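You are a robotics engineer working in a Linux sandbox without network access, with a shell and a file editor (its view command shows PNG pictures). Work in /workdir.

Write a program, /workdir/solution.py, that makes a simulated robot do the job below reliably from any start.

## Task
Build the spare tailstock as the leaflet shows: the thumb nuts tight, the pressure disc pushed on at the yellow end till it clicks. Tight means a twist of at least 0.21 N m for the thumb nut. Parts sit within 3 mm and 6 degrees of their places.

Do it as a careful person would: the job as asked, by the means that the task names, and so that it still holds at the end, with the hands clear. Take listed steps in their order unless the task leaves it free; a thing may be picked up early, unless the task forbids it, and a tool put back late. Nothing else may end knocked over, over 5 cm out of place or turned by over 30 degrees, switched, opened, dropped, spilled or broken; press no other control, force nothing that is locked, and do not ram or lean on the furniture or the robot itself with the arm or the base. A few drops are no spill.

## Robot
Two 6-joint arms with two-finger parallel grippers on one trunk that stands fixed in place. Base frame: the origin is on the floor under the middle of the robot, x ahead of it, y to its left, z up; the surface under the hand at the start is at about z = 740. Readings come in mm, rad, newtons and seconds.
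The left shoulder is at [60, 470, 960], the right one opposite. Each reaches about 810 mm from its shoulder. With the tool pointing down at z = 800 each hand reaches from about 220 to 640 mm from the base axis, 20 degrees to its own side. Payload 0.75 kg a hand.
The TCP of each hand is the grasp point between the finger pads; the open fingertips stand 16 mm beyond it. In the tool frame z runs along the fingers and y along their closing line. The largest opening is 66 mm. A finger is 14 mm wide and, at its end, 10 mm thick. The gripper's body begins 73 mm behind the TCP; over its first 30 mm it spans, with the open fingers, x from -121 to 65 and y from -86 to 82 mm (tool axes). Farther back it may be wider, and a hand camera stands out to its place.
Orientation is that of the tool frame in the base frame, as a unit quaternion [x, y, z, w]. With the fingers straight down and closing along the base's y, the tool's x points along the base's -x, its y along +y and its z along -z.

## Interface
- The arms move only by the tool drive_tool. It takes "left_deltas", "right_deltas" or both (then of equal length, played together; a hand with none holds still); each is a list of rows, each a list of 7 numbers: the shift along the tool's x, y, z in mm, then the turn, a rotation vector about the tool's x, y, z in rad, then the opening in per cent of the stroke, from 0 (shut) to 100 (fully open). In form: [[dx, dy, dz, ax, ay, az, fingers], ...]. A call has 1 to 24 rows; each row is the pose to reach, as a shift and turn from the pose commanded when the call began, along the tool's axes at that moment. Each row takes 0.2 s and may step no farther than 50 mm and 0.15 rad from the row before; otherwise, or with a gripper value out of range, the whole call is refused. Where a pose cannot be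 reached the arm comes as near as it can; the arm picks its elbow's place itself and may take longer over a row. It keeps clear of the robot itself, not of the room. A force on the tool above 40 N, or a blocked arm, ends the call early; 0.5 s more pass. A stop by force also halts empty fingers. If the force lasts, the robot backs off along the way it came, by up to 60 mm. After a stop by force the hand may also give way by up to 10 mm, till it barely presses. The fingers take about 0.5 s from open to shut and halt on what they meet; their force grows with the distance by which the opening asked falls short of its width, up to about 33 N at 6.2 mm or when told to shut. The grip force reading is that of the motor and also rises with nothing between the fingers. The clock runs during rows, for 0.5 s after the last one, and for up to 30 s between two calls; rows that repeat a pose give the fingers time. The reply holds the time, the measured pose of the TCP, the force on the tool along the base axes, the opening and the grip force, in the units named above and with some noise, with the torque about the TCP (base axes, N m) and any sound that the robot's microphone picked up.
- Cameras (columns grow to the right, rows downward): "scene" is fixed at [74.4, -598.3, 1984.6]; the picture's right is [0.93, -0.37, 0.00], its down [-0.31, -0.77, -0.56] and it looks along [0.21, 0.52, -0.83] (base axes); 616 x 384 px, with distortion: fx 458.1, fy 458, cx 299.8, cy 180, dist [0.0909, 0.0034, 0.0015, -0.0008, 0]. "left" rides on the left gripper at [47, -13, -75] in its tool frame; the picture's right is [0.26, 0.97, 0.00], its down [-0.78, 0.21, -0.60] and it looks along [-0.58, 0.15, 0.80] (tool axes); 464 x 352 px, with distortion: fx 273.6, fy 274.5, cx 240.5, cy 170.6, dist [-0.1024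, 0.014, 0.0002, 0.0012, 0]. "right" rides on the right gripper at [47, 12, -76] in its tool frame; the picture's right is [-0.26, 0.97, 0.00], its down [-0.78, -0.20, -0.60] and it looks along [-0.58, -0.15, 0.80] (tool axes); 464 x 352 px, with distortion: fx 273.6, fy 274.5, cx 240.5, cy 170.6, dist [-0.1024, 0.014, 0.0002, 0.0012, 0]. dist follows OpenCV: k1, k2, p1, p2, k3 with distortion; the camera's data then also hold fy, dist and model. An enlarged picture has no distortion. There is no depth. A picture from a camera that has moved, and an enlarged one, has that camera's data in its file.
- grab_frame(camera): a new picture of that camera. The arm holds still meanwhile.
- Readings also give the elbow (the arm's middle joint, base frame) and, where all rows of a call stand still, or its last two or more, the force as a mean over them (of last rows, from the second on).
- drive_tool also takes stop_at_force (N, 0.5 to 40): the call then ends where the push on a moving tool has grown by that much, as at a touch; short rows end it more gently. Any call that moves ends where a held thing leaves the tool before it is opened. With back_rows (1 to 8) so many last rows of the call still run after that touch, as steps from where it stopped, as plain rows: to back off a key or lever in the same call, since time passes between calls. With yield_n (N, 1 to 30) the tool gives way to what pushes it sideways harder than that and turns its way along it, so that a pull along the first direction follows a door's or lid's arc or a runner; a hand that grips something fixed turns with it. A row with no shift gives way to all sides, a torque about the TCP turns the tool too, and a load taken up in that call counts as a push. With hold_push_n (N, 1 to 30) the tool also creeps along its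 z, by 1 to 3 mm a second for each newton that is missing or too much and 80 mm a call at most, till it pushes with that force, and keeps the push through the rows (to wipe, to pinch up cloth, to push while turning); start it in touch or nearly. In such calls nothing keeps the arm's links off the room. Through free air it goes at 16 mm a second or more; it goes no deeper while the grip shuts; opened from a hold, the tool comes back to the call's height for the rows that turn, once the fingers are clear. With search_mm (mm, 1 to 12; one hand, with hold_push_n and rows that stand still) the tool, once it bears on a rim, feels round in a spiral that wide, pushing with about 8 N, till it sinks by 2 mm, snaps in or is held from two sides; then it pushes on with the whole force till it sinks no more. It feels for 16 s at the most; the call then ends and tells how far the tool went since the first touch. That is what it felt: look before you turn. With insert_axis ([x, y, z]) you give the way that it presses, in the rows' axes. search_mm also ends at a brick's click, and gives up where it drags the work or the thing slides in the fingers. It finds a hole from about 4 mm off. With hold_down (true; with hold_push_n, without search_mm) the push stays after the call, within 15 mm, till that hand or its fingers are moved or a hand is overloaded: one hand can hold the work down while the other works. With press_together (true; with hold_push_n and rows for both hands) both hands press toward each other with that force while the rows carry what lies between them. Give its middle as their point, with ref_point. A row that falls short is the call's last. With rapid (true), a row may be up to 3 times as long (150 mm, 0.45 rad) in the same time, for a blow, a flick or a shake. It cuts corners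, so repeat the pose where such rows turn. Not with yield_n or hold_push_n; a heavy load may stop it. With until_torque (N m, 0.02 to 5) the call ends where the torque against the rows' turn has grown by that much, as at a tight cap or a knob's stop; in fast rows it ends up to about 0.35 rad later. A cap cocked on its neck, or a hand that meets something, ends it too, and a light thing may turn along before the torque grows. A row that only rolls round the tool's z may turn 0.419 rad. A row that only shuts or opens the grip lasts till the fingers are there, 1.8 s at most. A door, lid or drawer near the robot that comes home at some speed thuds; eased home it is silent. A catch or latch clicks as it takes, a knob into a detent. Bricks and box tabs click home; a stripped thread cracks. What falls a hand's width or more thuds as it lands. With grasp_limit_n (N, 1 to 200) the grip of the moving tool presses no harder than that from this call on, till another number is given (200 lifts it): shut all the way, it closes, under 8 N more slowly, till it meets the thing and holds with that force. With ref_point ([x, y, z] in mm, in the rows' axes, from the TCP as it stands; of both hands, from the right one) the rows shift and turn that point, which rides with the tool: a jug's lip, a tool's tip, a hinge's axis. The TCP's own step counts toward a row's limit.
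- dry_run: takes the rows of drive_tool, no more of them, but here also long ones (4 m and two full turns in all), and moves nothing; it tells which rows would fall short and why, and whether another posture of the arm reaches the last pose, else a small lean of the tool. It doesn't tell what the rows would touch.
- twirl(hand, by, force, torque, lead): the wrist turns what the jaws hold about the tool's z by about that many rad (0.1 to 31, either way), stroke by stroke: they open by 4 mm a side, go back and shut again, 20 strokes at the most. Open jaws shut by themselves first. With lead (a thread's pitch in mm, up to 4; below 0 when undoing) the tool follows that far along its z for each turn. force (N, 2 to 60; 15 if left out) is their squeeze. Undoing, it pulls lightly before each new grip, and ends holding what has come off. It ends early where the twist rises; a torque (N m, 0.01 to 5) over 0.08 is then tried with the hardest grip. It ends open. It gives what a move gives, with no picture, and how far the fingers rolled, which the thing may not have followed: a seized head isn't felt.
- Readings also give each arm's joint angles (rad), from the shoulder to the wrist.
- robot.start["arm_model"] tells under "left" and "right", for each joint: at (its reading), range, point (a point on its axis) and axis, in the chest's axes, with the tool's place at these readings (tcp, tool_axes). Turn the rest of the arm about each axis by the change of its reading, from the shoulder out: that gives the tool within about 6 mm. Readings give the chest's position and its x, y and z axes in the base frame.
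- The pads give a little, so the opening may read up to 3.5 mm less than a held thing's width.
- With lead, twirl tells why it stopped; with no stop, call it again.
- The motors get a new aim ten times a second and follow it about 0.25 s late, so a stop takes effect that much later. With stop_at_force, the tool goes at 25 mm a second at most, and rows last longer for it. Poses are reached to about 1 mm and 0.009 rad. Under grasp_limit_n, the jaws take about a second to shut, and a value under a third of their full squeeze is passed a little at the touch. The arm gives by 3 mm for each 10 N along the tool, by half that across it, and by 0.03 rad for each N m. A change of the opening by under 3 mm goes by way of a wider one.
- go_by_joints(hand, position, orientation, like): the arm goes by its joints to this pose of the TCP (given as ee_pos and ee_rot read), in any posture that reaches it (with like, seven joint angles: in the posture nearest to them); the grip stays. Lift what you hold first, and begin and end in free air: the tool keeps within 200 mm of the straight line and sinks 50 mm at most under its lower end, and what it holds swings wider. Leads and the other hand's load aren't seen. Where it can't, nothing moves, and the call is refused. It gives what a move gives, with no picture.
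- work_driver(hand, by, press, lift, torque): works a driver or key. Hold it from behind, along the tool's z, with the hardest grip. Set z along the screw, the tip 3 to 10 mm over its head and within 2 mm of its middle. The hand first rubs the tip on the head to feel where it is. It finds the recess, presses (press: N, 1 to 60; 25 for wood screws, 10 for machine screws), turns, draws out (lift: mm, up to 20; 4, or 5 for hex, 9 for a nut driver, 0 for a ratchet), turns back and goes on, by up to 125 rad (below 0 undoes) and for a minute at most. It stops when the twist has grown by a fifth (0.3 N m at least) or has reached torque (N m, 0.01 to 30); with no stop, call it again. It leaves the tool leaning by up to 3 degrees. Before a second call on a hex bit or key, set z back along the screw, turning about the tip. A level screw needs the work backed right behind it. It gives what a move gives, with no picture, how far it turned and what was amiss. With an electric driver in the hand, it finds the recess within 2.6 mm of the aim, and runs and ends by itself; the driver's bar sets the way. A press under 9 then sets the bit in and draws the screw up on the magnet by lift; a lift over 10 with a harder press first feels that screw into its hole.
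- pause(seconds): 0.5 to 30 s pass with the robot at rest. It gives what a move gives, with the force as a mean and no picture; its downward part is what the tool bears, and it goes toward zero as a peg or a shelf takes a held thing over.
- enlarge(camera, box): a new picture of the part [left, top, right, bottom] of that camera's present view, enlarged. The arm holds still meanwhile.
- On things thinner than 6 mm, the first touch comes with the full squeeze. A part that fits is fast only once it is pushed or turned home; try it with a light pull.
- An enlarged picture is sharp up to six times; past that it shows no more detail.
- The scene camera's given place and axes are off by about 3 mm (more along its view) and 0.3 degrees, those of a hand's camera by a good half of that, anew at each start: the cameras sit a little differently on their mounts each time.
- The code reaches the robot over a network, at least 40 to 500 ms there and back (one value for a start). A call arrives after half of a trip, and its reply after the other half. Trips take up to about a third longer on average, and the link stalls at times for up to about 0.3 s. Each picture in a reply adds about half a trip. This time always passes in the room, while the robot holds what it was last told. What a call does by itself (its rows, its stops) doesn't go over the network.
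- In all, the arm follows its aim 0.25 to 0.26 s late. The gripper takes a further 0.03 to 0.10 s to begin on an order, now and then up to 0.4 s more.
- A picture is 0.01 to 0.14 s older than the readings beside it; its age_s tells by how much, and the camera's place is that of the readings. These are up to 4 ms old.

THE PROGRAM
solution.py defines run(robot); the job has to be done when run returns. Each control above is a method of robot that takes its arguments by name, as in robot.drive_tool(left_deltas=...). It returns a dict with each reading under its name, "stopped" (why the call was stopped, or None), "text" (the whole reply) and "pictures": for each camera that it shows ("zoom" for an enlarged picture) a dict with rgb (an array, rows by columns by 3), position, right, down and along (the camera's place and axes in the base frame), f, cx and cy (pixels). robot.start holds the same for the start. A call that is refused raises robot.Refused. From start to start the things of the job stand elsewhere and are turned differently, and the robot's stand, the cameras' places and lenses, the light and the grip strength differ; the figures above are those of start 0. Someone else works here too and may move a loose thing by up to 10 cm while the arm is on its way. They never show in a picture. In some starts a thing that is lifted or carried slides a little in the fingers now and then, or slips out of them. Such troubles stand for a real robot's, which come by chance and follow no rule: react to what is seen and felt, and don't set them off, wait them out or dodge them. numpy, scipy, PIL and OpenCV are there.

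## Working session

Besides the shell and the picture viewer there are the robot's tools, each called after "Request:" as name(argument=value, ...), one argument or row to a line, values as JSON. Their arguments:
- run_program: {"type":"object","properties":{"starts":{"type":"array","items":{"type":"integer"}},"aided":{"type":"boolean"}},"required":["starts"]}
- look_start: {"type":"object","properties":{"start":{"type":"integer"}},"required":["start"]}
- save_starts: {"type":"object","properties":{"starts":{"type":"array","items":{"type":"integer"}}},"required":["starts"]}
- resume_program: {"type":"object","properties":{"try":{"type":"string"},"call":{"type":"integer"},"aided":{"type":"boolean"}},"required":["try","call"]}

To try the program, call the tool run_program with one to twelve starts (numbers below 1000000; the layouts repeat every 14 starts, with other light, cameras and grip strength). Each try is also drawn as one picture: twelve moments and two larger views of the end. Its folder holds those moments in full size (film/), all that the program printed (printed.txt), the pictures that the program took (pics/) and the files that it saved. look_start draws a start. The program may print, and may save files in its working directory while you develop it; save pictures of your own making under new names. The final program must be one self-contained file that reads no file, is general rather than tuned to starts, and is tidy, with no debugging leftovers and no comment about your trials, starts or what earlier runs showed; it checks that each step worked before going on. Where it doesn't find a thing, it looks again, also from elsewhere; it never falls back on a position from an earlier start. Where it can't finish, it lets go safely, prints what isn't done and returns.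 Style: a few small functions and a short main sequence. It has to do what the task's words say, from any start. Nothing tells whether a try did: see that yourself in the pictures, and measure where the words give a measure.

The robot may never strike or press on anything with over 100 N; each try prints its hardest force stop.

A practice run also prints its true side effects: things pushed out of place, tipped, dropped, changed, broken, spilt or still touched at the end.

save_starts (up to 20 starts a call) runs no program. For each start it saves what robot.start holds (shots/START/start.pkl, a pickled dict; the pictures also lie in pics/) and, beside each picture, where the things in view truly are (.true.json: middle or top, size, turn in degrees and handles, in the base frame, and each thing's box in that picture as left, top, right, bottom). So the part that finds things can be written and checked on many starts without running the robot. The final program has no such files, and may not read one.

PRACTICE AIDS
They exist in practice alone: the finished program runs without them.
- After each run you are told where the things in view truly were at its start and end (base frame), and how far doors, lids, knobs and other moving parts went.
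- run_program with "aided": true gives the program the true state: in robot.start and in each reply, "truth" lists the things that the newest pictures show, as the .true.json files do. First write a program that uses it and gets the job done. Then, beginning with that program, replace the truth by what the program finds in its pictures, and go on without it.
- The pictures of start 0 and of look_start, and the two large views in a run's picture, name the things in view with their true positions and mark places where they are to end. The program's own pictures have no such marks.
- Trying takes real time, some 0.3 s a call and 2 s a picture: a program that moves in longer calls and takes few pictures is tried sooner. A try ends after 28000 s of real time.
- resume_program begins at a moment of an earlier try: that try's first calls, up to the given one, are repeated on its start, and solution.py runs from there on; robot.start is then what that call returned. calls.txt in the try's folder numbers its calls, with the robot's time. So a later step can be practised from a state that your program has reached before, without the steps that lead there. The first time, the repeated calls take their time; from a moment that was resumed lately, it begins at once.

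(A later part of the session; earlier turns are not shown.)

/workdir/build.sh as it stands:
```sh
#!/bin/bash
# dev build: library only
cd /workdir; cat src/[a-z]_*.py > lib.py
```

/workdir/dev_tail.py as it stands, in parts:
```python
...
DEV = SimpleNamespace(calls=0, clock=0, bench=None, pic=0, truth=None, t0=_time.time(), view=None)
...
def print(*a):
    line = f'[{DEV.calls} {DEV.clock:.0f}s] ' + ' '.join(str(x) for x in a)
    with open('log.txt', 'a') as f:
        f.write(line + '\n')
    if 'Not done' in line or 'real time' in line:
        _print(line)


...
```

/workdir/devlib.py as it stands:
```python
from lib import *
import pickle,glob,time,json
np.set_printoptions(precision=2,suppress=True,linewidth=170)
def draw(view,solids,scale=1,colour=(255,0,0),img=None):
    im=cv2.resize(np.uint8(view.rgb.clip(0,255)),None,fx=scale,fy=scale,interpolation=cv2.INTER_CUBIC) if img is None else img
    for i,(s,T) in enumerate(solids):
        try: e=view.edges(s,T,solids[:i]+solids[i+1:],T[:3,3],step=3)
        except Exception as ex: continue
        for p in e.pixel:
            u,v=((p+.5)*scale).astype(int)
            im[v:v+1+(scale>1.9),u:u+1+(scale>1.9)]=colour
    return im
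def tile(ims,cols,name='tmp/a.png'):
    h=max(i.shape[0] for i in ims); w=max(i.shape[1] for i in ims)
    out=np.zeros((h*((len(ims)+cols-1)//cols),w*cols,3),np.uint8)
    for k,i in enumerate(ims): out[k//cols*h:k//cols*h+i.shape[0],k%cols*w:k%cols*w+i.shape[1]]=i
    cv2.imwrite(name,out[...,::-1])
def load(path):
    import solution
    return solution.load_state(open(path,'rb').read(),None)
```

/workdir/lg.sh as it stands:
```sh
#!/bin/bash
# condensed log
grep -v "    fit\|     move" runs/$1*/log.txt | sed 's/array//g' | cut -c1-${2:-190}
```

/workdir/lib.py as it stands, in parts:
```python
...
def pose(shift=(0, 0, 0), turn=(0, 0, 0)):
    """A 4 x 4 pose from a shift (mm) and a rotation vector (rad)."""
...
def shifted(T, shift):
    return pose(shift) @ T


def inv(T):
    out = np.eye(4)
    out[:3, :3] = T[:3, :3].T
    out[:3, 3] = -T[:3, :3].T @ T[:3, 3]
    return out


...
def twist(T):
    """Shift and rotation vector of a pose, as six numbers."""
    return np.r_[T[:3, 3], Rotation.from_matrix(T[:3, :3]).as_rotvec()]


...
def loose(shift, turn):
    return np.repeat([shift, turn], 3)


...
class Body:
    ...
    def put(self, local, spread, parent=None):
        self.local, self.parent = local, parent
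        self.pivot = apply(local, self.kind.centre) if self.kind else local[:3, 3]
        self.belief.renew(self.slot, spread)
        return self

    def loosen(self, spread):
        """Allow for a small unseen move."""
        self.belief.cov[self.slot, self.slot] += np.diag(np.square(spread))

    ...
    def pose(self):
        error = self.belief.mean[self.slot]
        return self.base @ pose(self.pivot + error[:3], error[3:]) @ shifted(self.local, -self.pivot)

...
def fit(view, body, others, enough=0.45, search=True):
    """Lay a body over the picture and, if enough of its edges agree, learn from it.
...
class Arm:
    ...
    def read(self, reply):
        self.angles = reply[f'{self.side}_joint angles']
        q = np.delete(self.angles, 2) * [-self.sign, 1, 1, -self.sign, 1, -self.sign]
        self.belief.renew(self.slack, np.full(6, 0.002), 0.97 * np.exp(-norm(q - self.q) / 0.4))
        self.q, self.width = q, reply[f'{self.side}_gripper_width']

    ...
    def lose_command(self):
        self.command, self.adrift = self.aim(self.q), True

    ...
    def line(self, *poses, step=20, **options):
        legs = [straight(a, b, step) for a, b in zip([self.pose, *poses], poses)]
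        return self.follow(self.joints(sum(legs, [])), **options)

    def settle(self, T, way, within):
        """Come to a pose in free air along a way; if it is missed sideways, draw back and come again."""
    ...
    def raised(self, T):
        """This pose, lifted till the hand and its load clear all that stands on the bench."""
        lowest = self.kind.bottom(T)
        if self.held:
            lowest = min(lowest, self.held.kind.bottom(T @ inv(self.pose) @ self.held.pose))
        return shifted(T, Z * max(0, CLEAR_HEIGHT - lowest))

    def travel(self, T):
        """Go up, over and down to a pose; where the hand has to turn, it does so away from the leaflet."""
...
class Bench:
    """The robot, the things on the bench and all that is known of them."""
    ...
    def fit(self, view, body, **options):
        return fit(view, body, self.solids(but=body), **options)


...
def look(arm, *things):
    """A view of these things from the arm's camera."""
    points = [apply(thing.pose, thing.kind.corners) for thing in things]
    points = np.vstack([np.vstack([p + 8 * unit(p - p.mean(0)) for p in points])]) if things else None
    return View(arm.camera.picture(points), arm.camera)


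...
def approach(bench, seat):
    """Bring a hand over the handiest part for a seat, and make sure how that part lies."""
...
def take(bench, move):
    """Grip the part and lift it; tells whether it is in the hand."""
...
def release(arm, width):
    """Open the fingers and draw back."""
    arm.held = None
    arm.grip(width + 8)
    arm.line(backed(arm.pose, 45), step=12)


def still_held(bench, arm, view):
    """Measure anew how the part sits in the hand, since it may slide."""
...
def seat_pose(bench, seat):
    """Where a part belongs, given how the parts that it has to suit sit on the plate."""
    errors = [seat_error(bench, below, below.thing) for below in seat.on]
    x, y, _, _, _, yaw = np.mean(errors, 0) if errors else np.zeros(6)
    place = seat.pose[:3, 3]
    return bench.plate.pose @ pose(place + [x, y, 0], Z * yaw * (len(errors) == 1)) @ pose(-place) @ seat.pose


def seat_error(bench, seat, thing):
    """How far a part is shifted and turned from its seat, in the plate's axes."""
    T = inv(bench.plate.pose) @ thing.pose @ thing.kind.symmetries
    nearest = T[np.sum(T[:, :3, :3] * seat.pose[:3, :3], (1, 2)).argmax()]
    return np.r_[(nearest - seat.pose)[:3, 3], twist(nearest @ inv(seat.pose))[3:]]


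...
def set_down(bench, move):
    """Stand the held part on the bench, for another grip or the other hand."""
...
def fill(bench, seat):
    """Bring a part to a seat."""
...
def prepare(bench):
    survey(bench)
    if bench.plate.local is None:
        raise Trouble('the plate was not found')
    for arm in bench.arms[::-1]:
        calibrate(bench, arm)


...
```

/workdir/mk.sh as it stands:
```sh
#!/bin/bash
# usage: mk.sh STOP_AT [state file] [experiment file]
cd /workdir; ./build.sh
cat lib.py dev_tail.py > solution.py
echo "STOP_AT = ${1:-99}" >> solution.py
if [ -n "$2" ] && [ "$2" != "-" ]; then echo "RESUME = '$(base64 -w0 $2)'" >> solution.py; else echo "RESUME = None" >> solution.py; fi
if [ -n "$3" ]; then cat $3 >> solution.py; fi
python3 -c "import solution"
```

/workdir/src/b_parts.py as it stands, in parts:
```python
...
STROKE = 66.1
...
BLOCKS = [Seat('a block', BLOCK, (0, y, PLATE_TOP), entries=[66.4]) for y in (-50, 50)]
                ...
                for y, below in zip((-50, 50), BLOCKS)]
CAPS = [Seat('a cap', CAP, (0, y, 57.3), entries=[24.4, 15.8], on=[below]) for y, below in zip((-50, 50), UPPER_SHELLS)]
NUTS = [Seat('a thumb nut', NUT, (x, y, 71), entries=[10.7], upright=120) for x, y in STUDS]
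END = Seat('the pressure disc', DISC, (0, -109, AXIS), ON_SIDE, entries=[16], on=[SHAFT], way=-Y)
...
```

```bash
cd /workdir; cat src/h_job.py dev_tail.py e3.py t_plan.py t18.py
```

```text
# ------------------------------------------------------------------ looking with the hands

def look(arm, *things):
    """A view of these things from the arm's camera."""
    points = [apply(thing.pose, thing.kind.corners) for thing in things]
    points = np.vstack([np.vstack([p + 8 * unit(p - p.mean(0)) for p in points])]) if things else None
    return View(arm.camera.picture(points), arm.camera)


def viewpoint(arm, target, heading=0.0):
    """The easiest tool pose with this heading from which the hand's camera has a good view of the target."""
    x, y, _ = target - arm.shoulder
    tools = np.array([arm.raised(pose(target, Z * np.arctan2(y, x)) @ turned(Y, -lean) @ turned(Z, heading) @ DOWN
                                 @ pose((60, -15 * arm.sign, -170))) for lean in np.arange(0, 1, 0.1)])
    return tools[strain(arm, tools).argmin()]


def calibrate(bench, arm):
    """Learn the errors of the arm's joints and camera from a few looks at its fingers and at the plate."""
    good = 0
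    for heading in (0, 0.9, -0.9, 0.4, -0.4, 0):
        arm.travel(viewpoint(arm, bench.plate.centre, heading))
        view = look(arm)
        bench.fit(view, arm)
        good += bench.fit(view, bench.plate).share > 0.45
        if good == 3:
            return
    raise Trouble(f"the {arm.side} hand's camera does not find the plate")


def inspect(bench, arm, thing):
    """Find a part anew from close by: it may have been moved, or lie otherwise than it seemed from afar."""
    picture, middle, hint = arm.camera.picture(), thing.centre[:2], (0.6, thing.pose)
    view, thing.local = View(picture, arm.camera), None
    found = find(bench, from_above([picture], arm.camera, middle - 160, middle + 160), thing.kind, view, [hint])
    for other in bench.known():
        if other not in found and not other.parent and norm(other.centre[:2] - middle) < 70 + other.kind.radius:
            bench.fit(view, other)
    return found


def backed(tool, distance):
    """A tool pose, drawn back between upward and along the fingers, so that they pass a part between them."""
    return tool @ pose(distance * unit(unit(tool[2, :3] * [1, 0, 1]) - Z))


# ------------------------------------------------------------------ picking up

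def approach(bench, seat):
    """Bring a hand over the handiest part for a seat, and make sure how that part lies."""
    seen = []
    for _ in range(8):
        if not bench.lying(seat.kind):
            survey(bench)
            continue
        move = min((plan(bench, thing, seat) for thing in bench.lying(seat.kind)), key=lambda move: move.cost)
        arm, hover = move.arm, backed(move.thing.pose @ move.pick, 55)
        off = twist(inv(arm.pose) @ hover)
        if move.thing in seen and move.cost < NEVER and norm(off[:3]) < 25 and norm(off[3:]) < 0.4:
            return move
        if move.cost > NEVER:
            arm = min(bench.arms, key=lambda arm: norm(move.thing.centre - arm.shoulder))
            hover = viewpoint(arm, move.thing.centre)
        arm.opening = min(100 * (move.grip.width + 22) / STROKE, 100)
        arm.travel(hover)
        seen = inspect(bench, arm, move.thing)
        if not seen:
            survey(bench)
    raise Trouble('found no part for it that can be picked up')


def take(bench, move):
    """Grip the part and lift it; tells whether it is in the hand."""
    arm, thing, grip = move.arm, move.thing, move.grip
    arm.opening = min(100 * (grip.width + 11) / STROKE, 100)
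    arm.line(backed(thing.pose @ move.pick, 24))
    thing.loosen(flat(0.7, 0.015))
    if bench.fit(look(arm, thing), thing).share < 0.4:
        return False
    tool = thing.pose @ move.pick
    arm.settle(backed(tool, 14), unit((tool - backed(tool, 14))[:3, 3]), 1.8)
    arm.line(tool, step=6, learn=False)
    arm.grip(0)
    if not -4.5 < arm.width - grip.width < 2.5:
        release(arm, grip.width)
        return False
    ideal = inv(move.start @ grip.pose)
    off = twist(pose(-grip.pad) @ inv(arm.pose) @ thing.pose @ move.start @ grip.pose @ pose(grip.pad))
    local = pose(grip.pad) @ untwist(off * [1, 0, 1, 0, 1, 0]) @ pose(-grip.pad) @ inv(grip.pose) @ inv(move.start)
    arm.held = thing.put(local, [0.5, 0.25, 0.5, 0.008, 0.01, 0.008], arm)
    return arm.line(shifted(arm.pose, 30 * Z), step=8)


def release(arm, width):
    """Open the fingers and draw back."""
    arm.held = None
    arm.grip(width + 8)
    arm.line(backed(arm.pose, 45), step=12)


def still_held(bench, arm, view):
    """Measure anew how the part sits in the hand, since it may slide."""
    for slide in (1.0, 5.0):
        arm.held.loosen(np.array([1, 0.03, 1, 0.001, 0.03, 0.001]) * slide)
        if arm.width > 5 and bench.fit(view, arm.held).share > 0.45:
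            return True
    return False


# ------------------------------------------------------------------ putting in place

def seat_pose(bench, seat):
    """Where a part belongs, given how the parts that it has to suit sit on the plate."""
    errors = [seat_error(bench, below, below.thing) for below in seat.on]
    x, y, _, _, _, yaw = np.mean(errors, 0) if errors else np.zeros(6)
    place = seat.pose[:3, 3]
    return bench.plate.pose @ pose(place + [x, y, 0], Z * yaw * (len(errors) == 1)) @ pose(-place) @ seat.pose


def seat_error(bench, seat, thing):
    """How far a part is shifted and turned from its seat, in the plate's axes."""
    T = inv(bench.plate.pose) @ thing.pose @ thing.kind.symmetries
    nearest = T[np.sum(T[:, :3, :3] * seat.pose[:3, :3], (1, 2)).argmax()]
    return np.r_[(nearest - seat.pose)[:3, 3], twist(nearest @ inv(seat.pose))[3:]]


def mount(bench, move, seat):
    """Carry the held part to its seat and slide it home; tells whether it got there."""
    arm, thing, way = move.arm, move.thing, bench.plate.pose[:3, :3] @ seat.way

    def tool(out, aside=0):
        return shifted(seat_pose(bench, seat) @ move.end, way * out + aside) @ inv(thing.pose) @ arm.pose

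    def sight():
        view = look(arm)
        for other in (bench.plate, *[below.thing for below in seat.on]):
            bench.fit(view, other)
        return still_held(bench, arm, view)

    def short():
        return (thing.pose - seat_pose(bench, seat))[:3, 3] @ way

    if not (arm.travel(arm.raised(tool(0) @ pose(-170 * Z))) and sight()):
        return False
    arm.line(tool(seat.entries[0] + 30))
    for attempt in range(3):
        arm.line(tool(seat.entries[0] + 12), step=6)
        if not sight():
            return False
        arm.settle(tool(seat.entries[0] + 4), -way, 1.0)
        print('  over', seat_error(bench, seat, thing) * [1, 1, 1, 57, 57, 57])
        for entry in (*seat.entries, 2):
            for radius in (0, 3.5, 5):
                if radius:
                    arm.sweep(tool(entry - 6), way, radius)
                arm.line(tool(entry - 6), step=4 if entry > 2 else 7, learn=False)
                print('  entry', entry, 'radius', radius, seat_error(bench, seat, thing) * [1, 1, 1, 57, 57, 57])
                if short() < max(entry - 2.5, 2.5):
                    break
            else:
                break
        if short() < 2.5:
            return True
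    return False


def set_down(bench, move):
    """Stand the held part on the bench, for another grip or the other hand."""
    arm, thing = move.arm, move.thing

    def tool(out):
        return shifted(move.relay @ move.end, Z * out) @ inv(thing.pose) @ arm.pose

    if not (arm.travel(tool(20)) and still_held(bench, arm, look(arm, thing))):
        return False
    arm.line(tool(8), step=6)
    arm.line(tool(-2), step=3, learn=False)
    thing.put(shifted(move.relay @ move.end, (thing.pose - move.relay)[:3, 3] * [1, 1, 0]), flat(2, 0.03))
    release(arm, move.grip.width)
    return True


def fill(bench, seat):
    """Bring a part to a seat."""
    for _ in range(9):
        move = approach(bench, seat)
        arm, thing = move.arm, move.thing
        if not take(bench, move):
            continue
        if move.relay is not None:
            if not set_down(bench, move):
                raise Trouble('lost')
        elif mount(bench, move, seat):
            thing.put(inv(bench.plate.pose) @ thing.pose, loose(0.7, 0.012), bench.plate)
            if seat in NUTS:
                tighten(bench, move, seat)
            release(arm, move.grip.width)
            view = look(arm)
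            bench.fit(view, bench.plate)
            bench.fit(view, thing)
            error = seat_error(bench, seat, thing)
            print('seated', seat.name, error[:3].round(1), np.degrees(error[3:]).round(1))
            seat.thing = thing
            return
        else:
            raise Trouble('not mounted')
    raise Trouble('too many tries')


def tighten(bench, move, seat):
    raise Trouble('nuts not written')


def prepare(bench):
    survey(bench)
    if bench.plate.local is None:
        raise Trouble('the plate was not found')
    for arm in bench.arms[::-1]:
        calibrate(bench, arm)


def run(robot):
    bench = Bench(robot)
    try:
        prepare(bench)
        for seat in SEATS:
            if not seat.thing:
                fill(bench, seat)
    except Trouble as trouble:
        print('Not done:', trouble)


# ================================================================== DEVELOPMENT ONLY
import pickle as _pickle, io as _io, zlib as _zlib, base64 as _b64, time as _time, os as _os, traceback as _tb
np.set_printoptions(precision=2, suppress=True, linewidth=200)
DEV = SimpleNamespace(calls=0, clock=0, bench=None, pic=0, truth=None, t0=_time.time(), view=None)
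_print = print


def print(*a):
    line = f'[{DEV.calls} {DEV.clock:.0f}s] ' + ' '.join(str(x) for x in a)
    with open('log.txt', 'a') as f:
        f.write(line + '\n')
    if 'Not done' in line or 'real time' in line:
        _print(line)


class Spy:
    def __init__(self, robot):
        self.robot, self.start, self.Refused = robot, robot.start, robot.Refused

    def __getattr__(self, name):
        def call(**kw):
            try:
                r = getattr(self.robot, name)(**kw)
            except self.Refused as e:
                print('REFUSED', name, str(e)[:300])
                raise
            DEV.calls += 1
            DEV.clock = r.get('clock', DEV.clock)
            if r.get('truth'):
                DEV.truth = r['truth']
            if r.get('stopped'):
                print('STOPPED', name, r['stopped'])
            extra = [l for l in r.get('text', '').split('\n') if l and not l.startswith(('left_', 'right_', 'clock', 'chest', 'left joints allow', 'right joints allow'))]
            if extra and name != 'enlarge':
                print('TEXT', name, extra)
            if 'left_joint angles' in r:
                DEV.last = {k: v for k, v in r.items() if k not in ('pictures', 'truth')}
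            return r
        return call


def _ids():
    d = {id(k): ('kind', i) for i, k in enumerate(KINDS)}
    return d


def dump_state(bench):
    ids = _ids()

    class P(_pickle.Pickler):
        def persistent_id(self, o):
            if o is bench.robot:
                return ('robot', 0)
            if id(o) in ids:
                return ids[id(o)]
            if isinstance(o, (Bench, Body, Arm, Belief)):
                pass
            if isinstance(o, type) and o.__name__ in ('Bench', 'Body', 'Arm', 'Belief', 'Camera'):
                return ('class', o.__name__)
            if isinstance(o, np.ndarray) and o.ndim == 3 and o.dtype == np.uint8:
                return ('none', 0)
    f = _io.BytesIO()
    P(f).dump((bench, [s.thing for s in SEATS], DEV.calls))
    return _zlib.compress(f.getvalue(), 1)


def load_state(data, robot):
    class U(_pickle.Unpickler):
        def persistent_load(self, p):
            return {'robot': lambda: robot, 'kind': lambda: KINDS[p[1]], 'class': lambda: globals()[p[1]], 'none': lambda: None}[p[0]]()
    bench, things, DEV.calls = U(_io.BytesIO(_zlib.decompress(data))).load()
    for s, t in zip(SEATS, things):
        s.thing = t
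    return bench


def save(name, data):
    with open(name, 'wb') as f:
        f.write(data)


def overlay(view, solids, scale=1.5):
    im = cv2.resize(np.uint8(view.rgb.clip(0, 255)), None, fx=scale, fy=scale, interpolation=cv2.INTER_CUBIC)
    for i, (s, T) in enumerate(solids):
        if s in (UPPER_ARM, FOREARM):
            continue
        try:
            e = view.edges(s, T, solids[:i] + solids[i + 1:], T[:3, 3], step=4)
        except Exception:
            continue
        for p in e.pixel:
            u, v = ((p + .5) * scale).astype(int)
            im[v:v + 2, u:u + 2] = (255, 0, 0)
    return im


def flush_overlay():
    if DEV.view is not None:
        view, n = DEV.view
        DEV.view = None
        cv2.imwrite(f'o{n:04d}.jpg', overlay(view, DEV.bench.solids())[..., ::-1])


_bench_fit, _picture, _send, _fill, _take, _survey, _inspect = Bench.fit, Camera.picture, Arm.send, fill, take, survey, inspect


def _fit(self, view, body, **options):
    before = body.pose
    seen = inv(view.frame) @ before
    r = _bench_fit(self, view, body, **options)
    now = inv(view.frame) @ body.pose
    name = body.side if isinstance(body, Arm) else body.kind.name
    print(f'    fit {name}{"*" if body is not None and any(a.held is body for a in self.arms) else ""} {r.share:.2f}/{r.seen:.0f} moved',
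          view.frame[:3, :3] @ (now - seen)[:3, 3], round(np.degrees(norm(twist(now @ inv(seen))[3:])), 1))
    DEV.view = (view, DEV.calls)
    return r


def _pic(self, points=None):
    flush_overlay()
    p = _picture(self, points)
    if self.name != 'scene':
        save(f's{DEV.calls:04d}.state', dump_state(DEV.bench))
        save(f'p{DEV.calls:04d}.pkl', _pickle.dumps((self.name, {k: v for k, v in p.items()}, DEV.truth)))
    return p


def _snd(self, commands, **options):
    flush_overlay()
    return _send(self, commands, **options)


def fill(bench, seat):
    save(f'c{DEV.calls:04d}.state', dump_state(bench))
    print('=====', SEATS.index(seat), seat.name, 'real', round(_time.time() - DEV.t0), 'errors', *[np.degrees(a.error).round(1) for a in bench.arms])
    if SEATS.index(seat) >= STOP_AT:
        raise Trouble('dev stop')
    return _fill(bench, seat)


def take(bench, move):
    T = move.thing.pose @ move.pick
    print('take', move.thing.kind.name, move.arm.side, 'at', move.thing.centre.round(), 'tool z', T[:3, 2], 'cost %.1f' % move.cost, 'relay', None if move.relay is None else move.relay[:3, 3].round())
    r = _take(bench, move)
    print('  taken', r, 'width', move.arm.width, 'of', move.grip.width)
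    return r


def survey(bench):
    _survey(bench)
    print('survey', ' '.join('%s%s%s' % (t.kind.name[:3], t.centre[:2].round().astype(int), {1: '', -1: 'F', 0: 'S'}[round(t.pose[2, 2])]) for t in bench.known() if not t.parent),
          'missing', [t.kind.name for t in bench.things if t.local is None])


def inspect(bench, arm, thing):
    was = thing.centre
    found = _inspect(bench, arm, thing)
    print('inspect', thing.kind.name, arm.side, was.round(), '->', [(t.centre.round(1), round(float(t.pose[2, 2]), 1)) for t in found])
    return found


_follow = Arm.follow


def _fol(self, path, learn=True, **options):
    q0, p0, learnt, cmd0 = self.q.copy(), self.pose, self.learnt.copy(), self.command
    r = _follow(self, path, learn, **options)
    goal = link_frames(self.shoulder, path[-1] + self.error)[-1]
    print('      move', self.side[0], len(path), 'by', (goal - p0)[:3, 3].round(1), 'miss', (self.pose - goal)[:3, 3].round(1), 'dq', np.int32(1e3 * (path[-1] - q0)),
          'mq', (1e3 * (self.q - path[-1])).round().astype(int), 'shift', self.learnt[:3].round(1), 'F', self.reply[f'{self.side}_wrist_force'], 'R', int(solve(self.shoulder, goal)[1]))
    with open('moves.pkl', 'ab') as f:
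        _pickle.dump(dict(call=DEV.calls, side=self.side, q0=q0, path=np.array(path), q=self.q.copy(), learnt=learnt, learn=learn, cmd0=cmd0, cmd=self.command, adrift=self.adrift,
                          held=self.held.kind.name if self.held else None, force=self.reply[f'{self.side}_wrist_force']), f)
    return r


Arm.follow = _fol
Bench.fit, Camera.picture, Arm.send = _fit, _pic, _snd
_run, _prepare, _Bench = run, prepare, Bench.__init__


def _init(self, robot):
    DEV.bench = self
    if RESUME:
        old = load_state(_b64.b64decode(RESUME), robot)
        self.__dict__.update(old.__dict__)
        for arm in self.arms:
            arm.bench = self
    else:
        _Bench(self, robot)


def prepare(bench):
    if not RESUME:
        _prepare(bench)


def run(robot):
    Bench.__init__ = _init
    if RESUME:
        load_state(_b64.b64decode(RESUME), None)
    try:
        EXPERIMENT(Spy(robot)) if EXPERIMENT else _run(Spy(robot))
    except Exception:
        _print(_tb.format_exc())
    flush_overlay()
    save(f'c{DEV.calls:04d}_end.state', dump_state(DEV.bench))
    print('real time', round(_time.time() - DEV.t0))


EXPERIMENT = None
def EXPERIMENT(robot):
    bench = Bench(robot)
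    prepare(bench)
    move = approach(bench, SHAFT); arm = move.arm
    take(bench, move)
    def go(q, n):
        path = np.linspace(arm.q, q, n + 1)[1:]
        ways = np.sign(np.diff([arm.q, *path], axis=0).round(4))
        return arm.send([arm.aim(p, w) for p, w in zip(path, ways)])
    def at(r, lean, z):
        return pose(arm.shoulder * [1, 1, 0], Z * .5 * arm.sign) @ pose((r, 0, z)) @ turned(Y, -lean) @ turned(Z, HALF / 2) @ DOWN
    arm.travel(at(400, 0, 920))
    arm.learnt[:3] = 0
    rows = []
    for lean, radii in ((0, (480, 530, 570, 600)), (.35, (560, 600, 640, 675)), (.75, (600, 640, 680, 720))):
        for r in radii:
            home = arm.joints(at(400, 0, 920))
            q = arm.joints(at(r, lean, 880))
            ok0 = go(q, 14)
            q0 = arm.q.copy()
            ok = go(q0 - [0, .05, .01, 0, 0, 0], 4)
            q1 = arm.q.copy(); F = arm.reply[arm.side + '_wrist_force']
            ok2 = ok and go(q0 - [0, .08, .02, 0, 0, 0], 3)
            print('lean', lean, 'r', r, ok0, ok, ok2, 'q', q0[[1, 2, 4]], 'arrive miss', np.int32(1e3 * (q0 - q))[1:3], 'rose', np.int32(1e3 * (q0 - q1))[1], np.int32(1e3 * (q0 - arm.q))[1], 'F', F)
            if arm.adrift: arm.regain_command()
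            go(arm.q + [0, 0, .25, 0, 0, 0], 5)
            for _ in range(3):
                if go(home, 14): break
                arm.regain_command()
from devlib import *
import sys,lib
class R:
    def __init__(s,i): s.start=pickle.load(open(f'shots/{i}/start.pkl','rb'))
for i in eval(sys.argv[1]):
    b=Bench(R(i))
    for name,T in pickle.load(open(f'tmp/layout{i}.pkl','rb')):
        th=next(t for t in b.things if t.kind.name==name and t.local is None); th.put(T,flat(5,.03))
    for a in b.arms: a.parked=True
    print('layout',i,'plate',b.plate.centre.round())
    t0=time.time(); out=[]
    for seat in SEATS:
        for leg in range(4):
            ly=b.lying(seat.kind)
            if not ly: out.append(seat.kind.name+':MISSING'); break
            p=min((plan(b,t,seat) for t in ly),key=lambda p:p.cost)
            T0=p.thing.pose@p.pick
            goal=(b.plate.pose@seat.pose if p.relay is None else p.relay)@p.end
            T1=goal@p.grip.pose
            out.append('%s:%s%.1f(%d,%d)%s'%(seat.kind.name[:3],p.arm.side[0],p.cost-2*p.legs,np.degrees(np.arccos(-T0[2,2].clip(-1,1))),np.degrees(np.arccos(-T1[2,2].clip(-1,1))),'' if p.relay is None else '>'))
            if p.cost>NEVER: out[-1]+='NEVER%s'%p.thing.centre.round(); p.thing.put(inv(b.plate.pose)@b.plate.pose@seat.pose,flat(1,.01),b.plate); break
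            if p.relay is None:
                p.thing.put(inv(b.plate.pose)@goal,flat(1,.01),b.plate); break
            p.thing.put(goal,flat(1,.01))
    print('   ',' '.join(out),round(time.time()-t0,1))
from devlib import *
class R:
    def __init__(s,i): s.start=pickle.load(open(f'shots/{i}/start.pkl','rb'))
def E(arm,tools):
    q,reach=solve(arm.shoulder,tools)
    el=UPPER*np.sin(q[...,1]+KINK); wr=el+FORE*np.sin(q[...,1]+q[...,2])
    tcp=(tools[...,0,3]-arm.shoulder[0])*np.cos(q[...,0])+(tools[...,1,3]-arm.shoulder[1])*np.sin(q[...,0])
    return .15*el+.4*wr+.45*tcp
for i in range(14):
    b=Bench(R(i))
    for name,T in pickle.load(open(f'tmp/layout{i}.pkl','rb')):
        th=next(t for t in b.things if t.kind.name==name and t.local is None); th.put(T,flat(5,.03))
    out='%2d plate %s '%(i,b.plate.centre[:2].round())
    for kind in (SPINDLE,DISC,BLOCK,CAP):
      for th in b.known(kind):
        best=[]
        for arm in b.arms:
            e=min(np.where(strain(arm,T:=th.pose@kind.symmetries@g.pose,g.width+10)<NEVER,E(arm,T),999).min() for g in grips(kind))
            best.append(e)
        out+=' %s %s r%d E%d |'%(kind.name[:3],th.centre[:2].round().astype(int) if kind in (SPINDLE,DISC) else '',min(norm((th.centre-a.shoulder)[:2]) for a in b.arms),min(best))
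    print(out)
```

View /workdir/start0/pics/000_scene.png

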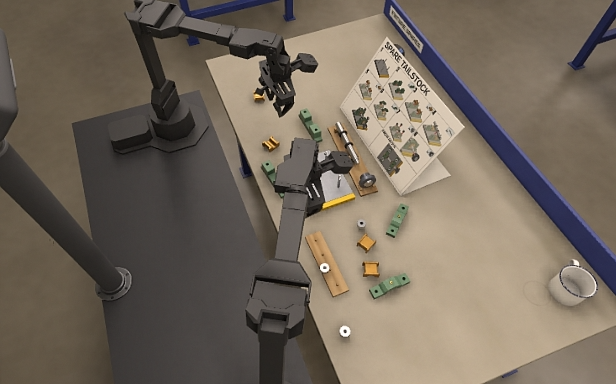

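```bash
cd /workdir; ls runs | tail -12; ls runs/018_start0* | head -30; ls runs/018_start0*/film; cat devlib.py | head -40; cat ov.py
```

```text
017_start12
017_start26
017_start40
018_start0
018_start2
018_start4
018_start7
019_start7
020_start2
020_start7
021_start0
021_start4
c0028.state
c0048.state
c0067.state
c0086.state
c0108.state
c0127.state
c0167.state
c0210.state
c0252.state
c0296.state
c0296_end.state
calls.txt
film
film.png
log.txt
moves.pkl
o0016.jpg
o0018.jpg
o0020.jpg
o0024.jpg
o0026.jpg
o0028.jpg
o0030.jpg
o0032.jpg
o0038.jpg
o0041.jpg
o0048.jpg
o0050.jpg
o0052.jpg
o0058.jpg
00_0s.png
01_45s.png
02_73s.png
03_99s.png
04_128s.png
05_166s.png
06_207s.png
07_264s.png
08_333s.png
09_417s.png
10_516s.png
11_634s.png
from lib import *
import pickle,glob,time,json
np.set_printoptions(precision=2,suppress=True,linewidth=170)
def draw(view,solids,scale=1,colour=(255,0,0),img=None):
    im=cv2.resize(np.uint8(view.rgb.clip(0,255)),None,fx=scale,fy=scale,interpolation=cv2.INTER_CUBIC) if img is None else img
    for i,(s,T) in enumerate(solids):
        try: e=view.edges(s,T,solids[:i]+solids[i+1:],T[:3,3],step=3)
        except Exception as ex: continue
        for p in e.pixel:
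            u,v=((p+.5)*scale).astype(int)
            im[v:v+1+(scale>1.9),u:u+1+(scale>1.9)]=colour
    return im
def tile(ims,cols,name='tmp/a.png'):
    h=max(i.shape[0] for i in ims); w=max(i.shape[1] for i in ims)
    out=np.zeros((h*((len(ims)+cols-1)//cols),w*cols,3),np.uint8)
    for k,i in enumerate(ims): out[k//cols*h:k//cols*h+i.shape[0],k%cols*w:k%cols*w+i.shape[1]]=i
    cv2.imwrite(name,out[...,::-1])
def load(path):
    import solution
    return solution.load_state(open(path,'rb').read(),None)
import sys,cv2,numpy as np,glob
d=glob.glob(f'runs/{sys.argv[1]}*')[0] if not sys.argv[1].startswith('runs') else sys.argv[1]
ims=[]
for n in sys.argv[2:]:
    im=cv2.imread(f'{d}/o{int(n):04d}.jpg'); cv2.putText(im,n,(5,20),0,.7,(0,255,255),2); ims.append(im)
cols=2 if len(ims)<=4 else 3
if len(ims)>4: ims=[cv2.resize(i,None,fx=.75,fy=.75,interpolation=cv2.INTER_AREA) for i in ims]
h=max(i.shape[0] for i in ims); w=max(i.shape[1] for i in ims)
out=np.zeros((h*((len(ims)+cols-1)//cols),w*min(cols,len(ims)),3),np.uint8)
for k,i in enumerate(ims): out[k//cols*h:k//cols*h+i.shape[0],k%cols*w:k%cols*w+i.shape[1]]=i
cv2.imwrite('tmp/a.png',out)
```

```bash
cd /workdir; python3 - <<'E'
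import re
p='src/b_parts.py'; s=open(p).read()
s=s.replace("(0, y, 57.3), entries=[24.4, 15.8]","(0, y, 58.3), entries=[23.4, 14.8]").replace("(x, y, 71), entries=[10.7]","(x, y, 72), entries=[9.7]")
open(p,'w').write(s)
E
cat > e4.py <<'E'
def EXPERIMENT(robot):
    bench = Bench(robot)
    prepare(bench)
    CAPS[0].on = [BLOCKS[0]]
    fill(bench, BLOCKS[0]); fill(bench, CAPS[0])
    for n, seat in enumerate(NUTS[2:]):
        for _ in range(5):
            move = approach(bench, seat); arm, thing = move.arm, move.thing
            if not take(bench, move): continue
            if move.relay is None: break
            set_down(bench, move)
        def tool(out, aside=0):
            return shifted(seat_pose(bench, seat) @ move.end, Z * out + aside) @ inv(thing.pose) @ arm.pose
        def sight():
            view = look(arm)
            for other in (bench.plate, CAPS[0].thing):
                bench.fit(view, other)
            return still_held(bench, arm, view)
        def tell(w):
            print(w, seat_error(bench, seat, thing) * [1, 1, 1, 57, 57, 57], 'tool', (inv(bench.plate.pose) @ arm.pose)[:3, 3] - seat.pose[:3, 3], 'z', arm.pose[:3, 2], 'q6 %.2f' % arm.q[5], 'w', arm.width, 'F', DEV.last[arm.side + '_wrist_force'], DEV.last[arm.side + '_moment'])
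        arm.travel(arm.raised(tool(0) @ pose(-170 * Z))); sight()
        arm.line(tool(40)); arm.line(tool(22), step=6); sight()
        print('in hand', twist(inv(arm.pose) @ thing.pose))
        arm.settle(tool(14), -Z, 1.0); tell('over')
        arm.line(tool(8), step=3, learn=False); tell('at 8')
        arm.line(tool(3), step=3, learn=False); tell('at 3')
        sight(); tell('seen')
        arm.line(tool(-1), step=3, learn=False); tell('at -1')
        sight(); tell('seen')
        thing.put(inv(bench.plate.pose) @ thing.pose, loose(0.7, 0.012), bench.plate); arm.held = None
        for k in range(5):
            r = robot.twirl(hand=arm.side, by=(6, 15, 31, 31, 31)[k], lead=1.25, torque=0.3, force=15)
            arm.read(r)
            print({k: v for k, v in r.items() if not k.startswith(('left', 'right', 'chest', 'text', 'pictures'))})
            thing.loosen([.3, .3, 3, .01, .01, .01])
            view = look(arm); bench.fit(view, bench.plate); bench.fit(view, thing); tell('twirled')
            if k > 1 and r['stopped']: break
        arm.lose_command(); arm.opening = 100 * arm.width / STROKE
        release(arm, 28)
        view = look(arm); bench.fit(view, bench.plate); bench.fit(view, thing); tell('released')
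        seat.thing = thing
E
./mk.sh 99 - e4.py
```

```text
(no output)
```

Request:
run_program(
  starts=[0,1],
)

```text
start 0: the program ran to its end; ended at 753 s after 197 calls; force stops 0; side effects: none; picture: runs/022_start0/film.png
truly, at the start (base frame, mm): 
truly, at the end (base frame, mm): 
[197 753s] real time 502

start 1: the program ran to its end; ended at 212 s after 92 calls; force stops 0; side effects: ts cap0 is still touched; picture: runs/022_start1/film.png
truly, at the start (base frame, mm): 
truly, at the end (base frame, mm): bearing half middle [308.0, 92.0, 750.0], turned -37.0 degrees; bearing half middle [509.0, -184.0, 750.0], turned -110.0 degrees; bearing block middle [556.0, 491.0, 761.0], turned 45.0 degrees; bearing cap middle [448.0, 52.0, 840.0], turned 89.0 degrees; bearing half middle [308.0, 220.0, 750.0], turned 71.0 degrees; bearing block middle [440.0, 49.0, 777.0], turned -90.0 degrees; bearing cap middle [577.0, -111.0, 759.0], turned 0.0 degrees; steel spindle middle [578.0, 202.0, 773.0], turned 177.0 degrees; thumb nut middle [430.0, -108.0, 753.0], turned -167.0 degrees; thumb nut middle [284.0, -67.0, 753.0], turned -163.0 degrees; thumb nut middle [351.0, -178.0, 762.0], turned -92.0 degrees; pressure disc middle [569.0, 41.0, 777.0], turned 180.0 degrees; spindle rest middle [575.0, 158.0, 755.0], turned -93.0 degrees; nut board middle [351.0, -153.0, 748.0], turned -92.0 degrees; leaflet middle [827.0, 13.0, 873.0], turned -101.0 degrees
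Traceback (most recent call last):
  File "solution.py", line 1548, in run
    EXPERIMENT(Spy(robot)) if EXPERIMENT else _run(Spy(robot))
    ~~~~~~~~~~^^^^^^^^^^^^
  File "solution.py", line 1563, in EXPERIMENT
    fill(bench, BLOCKS[0]); fill(bench, CAPS[0])
                            ~~~~^^^^^^^^^^^^^^^^
  File "solution.py", line 1483, in fill
    return _fill(bench, seat)
  File "solution.py", line 1319, in fill
    raise Trouble('not mounted')
<run_path>.Trouble: not mounted

[92 212s] real time 145
```

```bash
cd /workdir; ./lg.sh 022_start0 330 | tail -62
```

```text
[83 190s]   over [-0.75 -0.06 27.06  0.04  0.15 -0.14]
[84 192s]   entry 23.4 radius 0 [-0.23  0.01 15.73  0.16  0.12 -0.18]
[85 193s]   entry 14.8 radius 0 [-0.37 -0.51  7.95  0.12  0.24 -0.27]
[86 195s]   entry 2 radius 0 [ 1.16 -0.55  0.05 -0.2  -0.09 -0.05]
[89 198s] seated a cap [ 1.3 -0.6  0.2] [ 0.1  0.1 -0. ]
[94 222s] inspect nut right [ 312. -323.  754.] -> [(([ 303.8, -322.3,  753.5]), 1.0)]
[94 222s] take nut right at [ 304. -322.  754.] tool z [-0.02 -0.08 -1.  ] cost 4.3 relay [290.  50. 740.]
[96 235s]   taken False width 38.5 of 27.2
[98 247s] inspect nut right [ 304. -322.  754.] -> [(([ 283.8, -374.7,  753.5]), 1.0)]
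[100 262s] inspect nut right [ 330. -147.  763.] -> [(([ 325.2, -145.2,  762.5]), 1.0)]
[100 262s] take nut right at [ 325. -145.  763.] tool z [ 0.01  0.09 -1.  ] cost 4.3 relay [290.  50. 740.]
[106 284s]   taken True width 26.1 of 27.2
[117 321s] inspect nut left [290.  51. 754.] -> [(([290.1,  50.8, 753.5]), 1.0)]
[117 321s] take nut left at [290.  51. 754.] tool z [ 0. -0. -1.] cost 2.2 relay None
[123 339s]   taken True width 25.7 of 27.2
[130 357s] in hand [ 1.29  0.23 30.92  2.21 -2.2  -0.03]
[131 359s] over [-0.3  -0.51 14.96 -0.09  0.06  0.12] tool [-0.63 -0.27 45.9 ] z [-0.03 -0.   -1.  ] q6 2.48 w 25.7 F [2.6, -2.7, -1.6] [0.1, 0.1, 0.01]
[132 360s] at 8 [ 0.04  0.38  7.35  0.09 -0.08  0.1 ] tool [-0.37  0.52 38.3 ] z [-0.03  0.   -1.  ] q6 2.48 w 25.7 F [0.5, -1.2, -1.6] [-0.19, -0.14, -0.02]
[133 362s] at 3 [ 0.81  0.58  7.35 -0.07 -0.09  0.  ] tool [ 0.4   0.81 38.29] z [-0.03  0.   -1.  ] q6 2.49 w 25.7 F [12.9, -11.0, 6.6] [0.37, 0.36, -0.04]
[134 362s] seen [ 0.3   0.03  7.75 -0.19 -0.15 -0.1 ] tool [-0.22  0.33 38.6 ] z [-0.03 -0.   -1.  ] q6 2.49 w 25.7 F [12.9, -11.0, 6.6] [0.37, 0.36, -0.04]
[135 364s] at -1 [ 0.44 -0.05  7.94 -0.29 -0.28  0.02] tool [-0.15  0.31 38.79] z [-0.03 -0.   -1.  ] q6 2.49 w 25.7 F [-4.0, 3.4, 4.4] [-0.1, -0.24, 0.02]
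[136 364s] seen [ 0.23 -0.02  7.75 -0.31 -0.1   0.02] tool [-0.22  0.36 38.58] z [-0.03 -0.   -1.  ] q6 2.49 w 25.7 F [-4.0, 3.4, 4.4] [-0.1, -0.24, 0.02]
[137 400s] STOPPED twirl the arm has no room for the strokes
[137 400s] TEXT twirl ['fingers rolled: 1.466', 'strokes: 4', 'stopped: the arm has no room for the strokes']
[137 400s] {'stopped': 'the arm has no room for the strokes', 'clock': 399.6, 'fingers rolled': 1.466, 'strokes': 4}
[138 400s] twirled [ 0.22  0.1   6.99 -0.36 -0.14  0.03] tool [-0.58  0.83 38.31] z [-0.03  0.   -1.  ] q6 2.89 w 27.3 F [-7.5, 7.8, -0.1] [-0.15, -0.28, 0.08]
[139 446s] STOPPED twirl the arm has no room for the strokes
[139 446s] TEXT twirl ['fingers rolled: 1.501', 'strokes: 4', 'stopped: the arm has no room for the strokes']
[139 446s] {'stopped': 'the arm has no room for the strokes', 'clock': 446.4, 'fingers rolled': 1.501, 'strokes': 4}
[140 446s] twirled [ 0.15 -0.04  6.54 -0.45 -0.12 -0.03] tool [-1.53  0.8  40.42] z [-0.04  0.01 -1.  ] q6 2.79 w 27.3 F [-6.7, 6.2, 0.8] [-0.1, -0.09, 0.13]
[141 474s] STOPPED twirl the arm has no room for the strokes
[141 474s] TEXT twirl ['fingers rolled: 0.733', 'strokes: 3', 'stopped: the arm has no room for the strokes']
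[141 474s] {'stopped': 'the arm has no room for the strokes', 'clock': 473.8, 'fingers rolled': 0.733, 'strokes': 3}
[142 474s] twirled [ 0.16  0.03  6.11 -0.55 -0.37 -0.12] tool [-1.91  0.64 39.38] z [-0.03  0.01 -1.  ] q6 2.61 w 27.2 F [-4.1, 2.2, -0.2] [-0.18, -0.24, 0.06]
[145 478s] released [ 0.19  0.1   6.23 -0.33 -0.37 -0.13] tool [-1.99  1.44 81.52] z [-0.03  0.01 -1.  ] q6 2.62 w 36.1 F [1.7, -0.9, -0.9] [0.02, 0.17, 0.02]
[152 507s] inspect nut right [ 284. -374.  754.] -> [(([ 285.7, -373.2,  753.5]), 1.0)]
[152 507s] take nut right at [ 286. -373.  754.] tool z [-0.17 -0.01 -0.98] cost 4.1 relay [290.  50. 740.]
[158 525s]   taken True width 26.7 of 27.2
[164 541s] TEXT drive_tool ["right hand out of reach, approached as far as the arm can: row 4 (row 4: the arm would meet the robot's body; short by 4.0 mm and 0.0 rad)"]
[171 568s] inspect nut left [288.  50. 754.] -> [(([287.8,  47.6, 753.5]), 1.0)]
[171 568s] take nut left at [288.  48. 754.] tool z [ 0.  0. -1.] cost 2.0 relay None
[177 585s]   taken True width 26.9 of 27.2
[182 595s] in hand [-0.66  0.12 29.95  2.21 -2.21 -0.03]
[183 597s] over [-0.12 -0.15 13.51  0.07 -0.05 -0.15] tool [ 1.28 -0.49 43.43] z [-0.02  0.01 -1.  ] q6 2.63 w 26.9 F [-2.4, 1.9, -2.5] [-0.05, -0.13, -0.04]
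[184 599s] at 8 [ 0.09  0.49  6.95 -0.04 -0.02  0.02] tool [ 1.5   0.21 36.88] z [-0.02  0.01 -1.  ] q6 2.63 w 26.8 F [-2.3, 3.0, -6.5] [-0.35, -0.23, 0.06]
[185 600s] at 3 [ 0.46  0.09  7.63 -0.26 -0.22  0.02] tool [ 1.77 -0.08 37.56] z [-0.02  0.   -1.  ] q6 2.63 w 26.8 F [-9.5, 9.8, -1.7] [-0.26, -0.23, -0.01]
[186 600s] seen [ 0.53  0.1   7.19 -0.42 -1.27 -0.01] tool [ 1.53 -0.04 37.37] z [-0.02  0.   -1.  ] q6 2.63 w 26.8 F [-9.5, 9.8, -1.7] [-0.26, -0.23, -0.01]
[187 602s] at -1 [ 0.26 -0.6   7.14 -0.23 -0.34 -0.33] tool [ 1.76 -0.85 37.29] z [-0.04  0.01 -1.  ] q6 2.65 w 26.8 F [-7.9, 8.6, 1.7] [-0.22, -0.21, 0.01]
[188 602s] seen [ 0.38 -0.29  7.19 -0.15 -0.13 -0.29] tool [ 2.   -0.57 37.28] z [-0.04  0.01 -1.  ] q6 2.65 w 26.8 F [-7.9, 8.6, 1.7] [-0.22, -0.21, 0.01]
[189 640s] STOPPED twirl the arm has no room for the strokes
[189 640s] TEXT twirl ['fingers rolled: 0.576', 'strokes: 3', 'stopped: the arm has no room for the strokes']
[189 640s] {'stopped': 'the arm has no room for the strokes', 'clock': 639.8, 'fingers rolled': 0.576, 'strokes': 3}
[190 640s] twirled [ 0.39 -0.09  7.33 -0.46 -0.52 -0.2 ] tool [-0.38  0.45 36.47] z [-0.04  0.02 -1.  ] q6 2.86 w 27.1 F [0.7, 0.0, -0.5] [0.01, 0.15, 0.08]
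[191 711s] TEXT twirl ['fingers rolled: 0.052', 'strokes: 3']
[191 711s] {'stopped': None, 'clock': 711.2, 'fingers rolled': 0.052, 'strokes': 3}
[192 711s] twirled [ 0.63  0.02  7.88 -0.44 -0.8  -0.23] tool [-1.4  -0.81  4.02] z [-0.03  0.05 -1.  ] q6 3.06 w 66.4 F [-3.1, 4.0, 2.3] [-0.26, -0.19, 0.07]
[193 749s] STOPPED twirl the grip shut on nothing
[193 749s] TEXT twirl ['fingers rolled: 0.035', 'strokes: 2', 'stopped: the grip shut on nothing']
[193 749s] {'stopped': 'the grip shut on nothing', 'clock': 748.8, 'fingers rolled': 0.035, 'strokes': 2}
[194 749s] twirled [ 0.65  0.07  7.57 -0.13 -0.91 -0.03] tool [-7.65  7.93  3.06] z [-0.05  0.09 -0.99] q6 3.06 w 27.1 F [2.4, -2.4, 7.1] [0.09, 0.47, -0.07]
[197 753s] released [ 0.52 -0.01  7.41 -0.26 -0.98 -0.14] tool [-6.73  3.97 42.65] z [-0.05  0.09 -1.  ] q6 3.06 w 35.8 F [4.3, -6.6, -0.5] [0.07, 0.11, 0.02]
[197 753s] real time 502
```

```bash
cd /workdir; grep -n "" runs/022_start1/log.txt | sed 's/array//g' | tail -62 | cut -c1-210 | head -40
```

```text
54:[54 128s]       move l 33 by [-329.   717.4   96.3] miss [-1.2  3.1  1. ] dq [2260 -935 1138  -71 -129  891] mq [ 6  3 -7 -1 -2  9] shift [0.3 0.  2.1] F [1.0, -2.9, -3.3] R 339
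55:[55 133s]       move r 21 by [300.5 299.9 -96.3] miss [-0.9 -0.3  2.3] dq [1071  585 -337 -839 -641 1275] mq [ 0 -7  4  3  3  1] shift [-0.6  0.4 -0.6] F [4.1, 1.0, -0.1] R 422
56:[56 133s]     fit cap 0.53/113 moved [-2.34  5.35  3.93] 1.2
57:[56 133s] inspect cap right [ 595. -392.  759.] -> [(([ 582.6, -373.7,  758.7]), 1.0)]
58:[56 133s] take cap right at [ 583. -374.  759.] tool z [ 0.55 -0.16 -0.82] cost 3.7 relay None
59:[57 136s]       move r 2 by [  8.7  16.7 -27.4] miss [-1.4 -0.8 -0.4] dq [  37   94  -43 -147  -11  178] mq [-2 -3  6  4 -4 -5] shift [-0.5  0.6 -1. ] F [-3.6, -2.6, -0.4] R 422
60:[58 136s]     fit cap 0.44/424 moved [0. 0. 0.] 0.0
61:[59 138s]       move r 3 by [ 3.8 -0.3 -9.9] miss [-0.1  0.3 -0.8] dq [ -1  32 -16 -35  -6  36] mq [ 0  2  0  1 -2 -1] shift [-0.5  0.6 -1. ] F [-1.7, 0.3, -1.2] R 424
62:[60 140s]       move r 3 by [  4.1  -1.5 -12.5] miss [ 0.5 -0.2 -1.4] dq [ -5  38 -18 -44 -12  44] mq [ -1   5  -5  12   0 -12] shift [-0.5  0.6 -1. ] F [-0.6, -1.0, -0.5] R 428
63:[62 143s]       move r 4 by [ 0.2  0.1 30.2] miss [-1.  -1.  -6.4] dq [   0  -71    3  134   37 -146] mq [ 0 14 -3 -6  3  7] shift [-2.2 -0.8  2.5] F [5.5, 2.7, -4.8] R 429
64:[62 143s]   taken True width 27.6 of 28
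65:[63 148s]       move r 18 by [-240.3  420.2  173.9] miss [-1.8 -2.1  1.7] dq [ 955  109 -849  334  926  -60] mq [ 0 -6  2  7 11 -6] shift [-1.7  0.9  1. ] F [-5.0, -17.0, -7.0] R 567
66:[64 148s]     fit plate 0.80/57 moved [-2.53 -1.36 -3.52] 0.7
67:[64 148s]     fit block 0.00/0 moved [0. 0. 0.] 0.0
68:[64 148s]     fit cap* 0.53/164 moved [ 1.24 -0.11  1.4 ] 1.4
69:[65 151s]       move r 7 by [ 97.8   2.7 -92.3] miss [0.  0.2 2.4] dq [-167  271 -212   40 -134 -117] mq [ 0  0 -8  2  8 -3] shift [-1.8  0.8  0.5] F [-10.1, -20.4, -3.8] R 586
70:[66 153s]       move r 4 by [  0.5  -0.3 -19.5] miss [-0.9  0.5 -3.6] dq [  0  13  39 -11 -47  29] mq [  1  10 -10   5   6  -4] shift [-1.7  0.1  2.3] F [-0.5, -0.6, -2.6] R 584
71:[67 153s]     fit plate 0.73/114 moved [0.75 2.05 1.95] 0.3
72:[67 153s]     fit block 0.84/23 moved [ 0.75  0.78 -0.5 ] 0.2
73:[67 153s]     fit cap* 0.51/168 moved [0.19 0.06 0.22] 0.5
74:[68 154s]       move r 1 by [ 2.9  2.1 -3. ] miss [0.  0.8 0.4] dq [ -4  18 -27   8   0 -10] mq [ 0 -1  0  2 -3  2] shift [-1.6  0.1  2.3] F [9.2, 17.1, -2.0] R 589
75:[68 154s]   over [ 0.76  0.46 27.83  0.32  0.02 -0.11]
76:[69 156s]       move r 3 by [ -0.   -0.8 -10.4] miss [1.4 0.6 5.7] dq [  0  10  14  -7 -17  11] mq [  1 -11   7 -11  -6   2] shift [-1.6  0.1  2.3] F [8.0, 18.0, 2.5] R 588
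77:[69 156s]   entry 23.4 radius 0 [ 2.51  0.23 23.17  0.26 -0.76  0.12]
78:[70 161s]       move r 21 by [-4.9 -0.6 -5.7] miss [1.9 0.7 6.8] dq [ 4  0 14  7  0  8] mq [-1 -6 -8 -6  4  0] shift [-1.6  0.1  2.3] F [7.1, 13.6, 0.9] R 586
79:[71 163s]       move r 2 by [ 1.6 -0.7 -6.8] miss [0.7 0.3 5.5] dq [ -4  16 -13   8   2 -11] mq [  1 -11   5  -7  -2   0] shift [-1.6  0.1  2.3] F [10.6, 22.7, 4.2] R 588
80:[71 163s]   entry 23.4 radius 3.5 [ 1.69 -0.12 22.98  0.18 -0.52  0.07]
81:[72 168s]       move r 21 by [-5.7 -0.3 -5.5] miss [1.7 1.4 7.4] dq [ 6 -4 24  2 -6 15] mq [-1 -8 -6 -2  1 -4] shift [-1.6  0.1  2.3] F [-6.5, -13.2, -1.5] R 585
82:[73 169s]       move r 3 by [ 3.3 -1.4 -7.4] miss [0.  0.9 7.8] dq [ -6  23 -24   6   8 -11] mq [  1  -8 -11   2  12  -5] shift [-1.6  0.1  2.3] F [-11.7, -23.9, -1.9] R 588
83:[73 169s]   entry 23.4 radius 5 [ 0.84  0.55 25.27  0.29 -0.16 -0.18]
84:[74 171s]       move r 2 by [-0.  -0.9 10.2] miss [0.4 1.9 1.8] dq [  0  -9 -16   6  25 -19] mq [  1  12 -29   3  14  -6] shift [-1.9 -0.5  2.1] F [-5.2, -11.7, -2.9] R 590
85:[75 171s]     fit plate 0.76/95 moved [ 0.32 -0.87 -0.88] 0.2
86:[75 171s]     fit block 0.00/0 moved [0. 0. 0.] 0.0
87:[75 171s]     fit cap* 0.51/190 moved [ 0.57  0.05 -0.08] 1.1
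88:[76 173s]       move r 3 by [  0.   -2.5 -10.5] miss [ 0.  -1.7 -1.5] dq [-6  8 11 15 -8 -4] mq [-1 -6 18 -3 -8  2] shift [-2.1  0.   2.1] F [-1.0, -2.9, -3.8] R 591
89:[77 175s]       move r 4 by [-0.1  1.8  1.5] miss [-1.2 -1.2 -2.1] dq [  0   6 -17   3   7  -1] mq [ 1 -3 13 -1 -3  6] shift [-1.8  0.2  2.3] F [-0.1, 0.2, -2.0] R 591
90:[78 177s]       move r 5 by [1.2 1.2 2.1] miss [ 0.5 -0.9 -0.9] dq [ -1   3 -13   1   2  -6] mq [ -1   9 -15   2  13  -5] shift [-1.8  0.   2.1] F [-2.6, -7.7, -3.8] R 591
91:[78 177s]   over [ 1.09 -1.63 26.4  -0.38  0.18 -0.31]
92:[79 178s]       move r 3 by [-0.5  0.8 -9.1] miss [1.1 1.5 6.9] dq [  1   0  30  -6 -34  17] mq [  3  -8  -2 -14  -1  -2] shift [-1.8  0.   2.1] F [12.7, 25.1, 4.4] R 590
93:[79 178s]   entry 23.4 radius 0 [ 2.4   1.03 24.35  0.09 -0.96  0.29]
```

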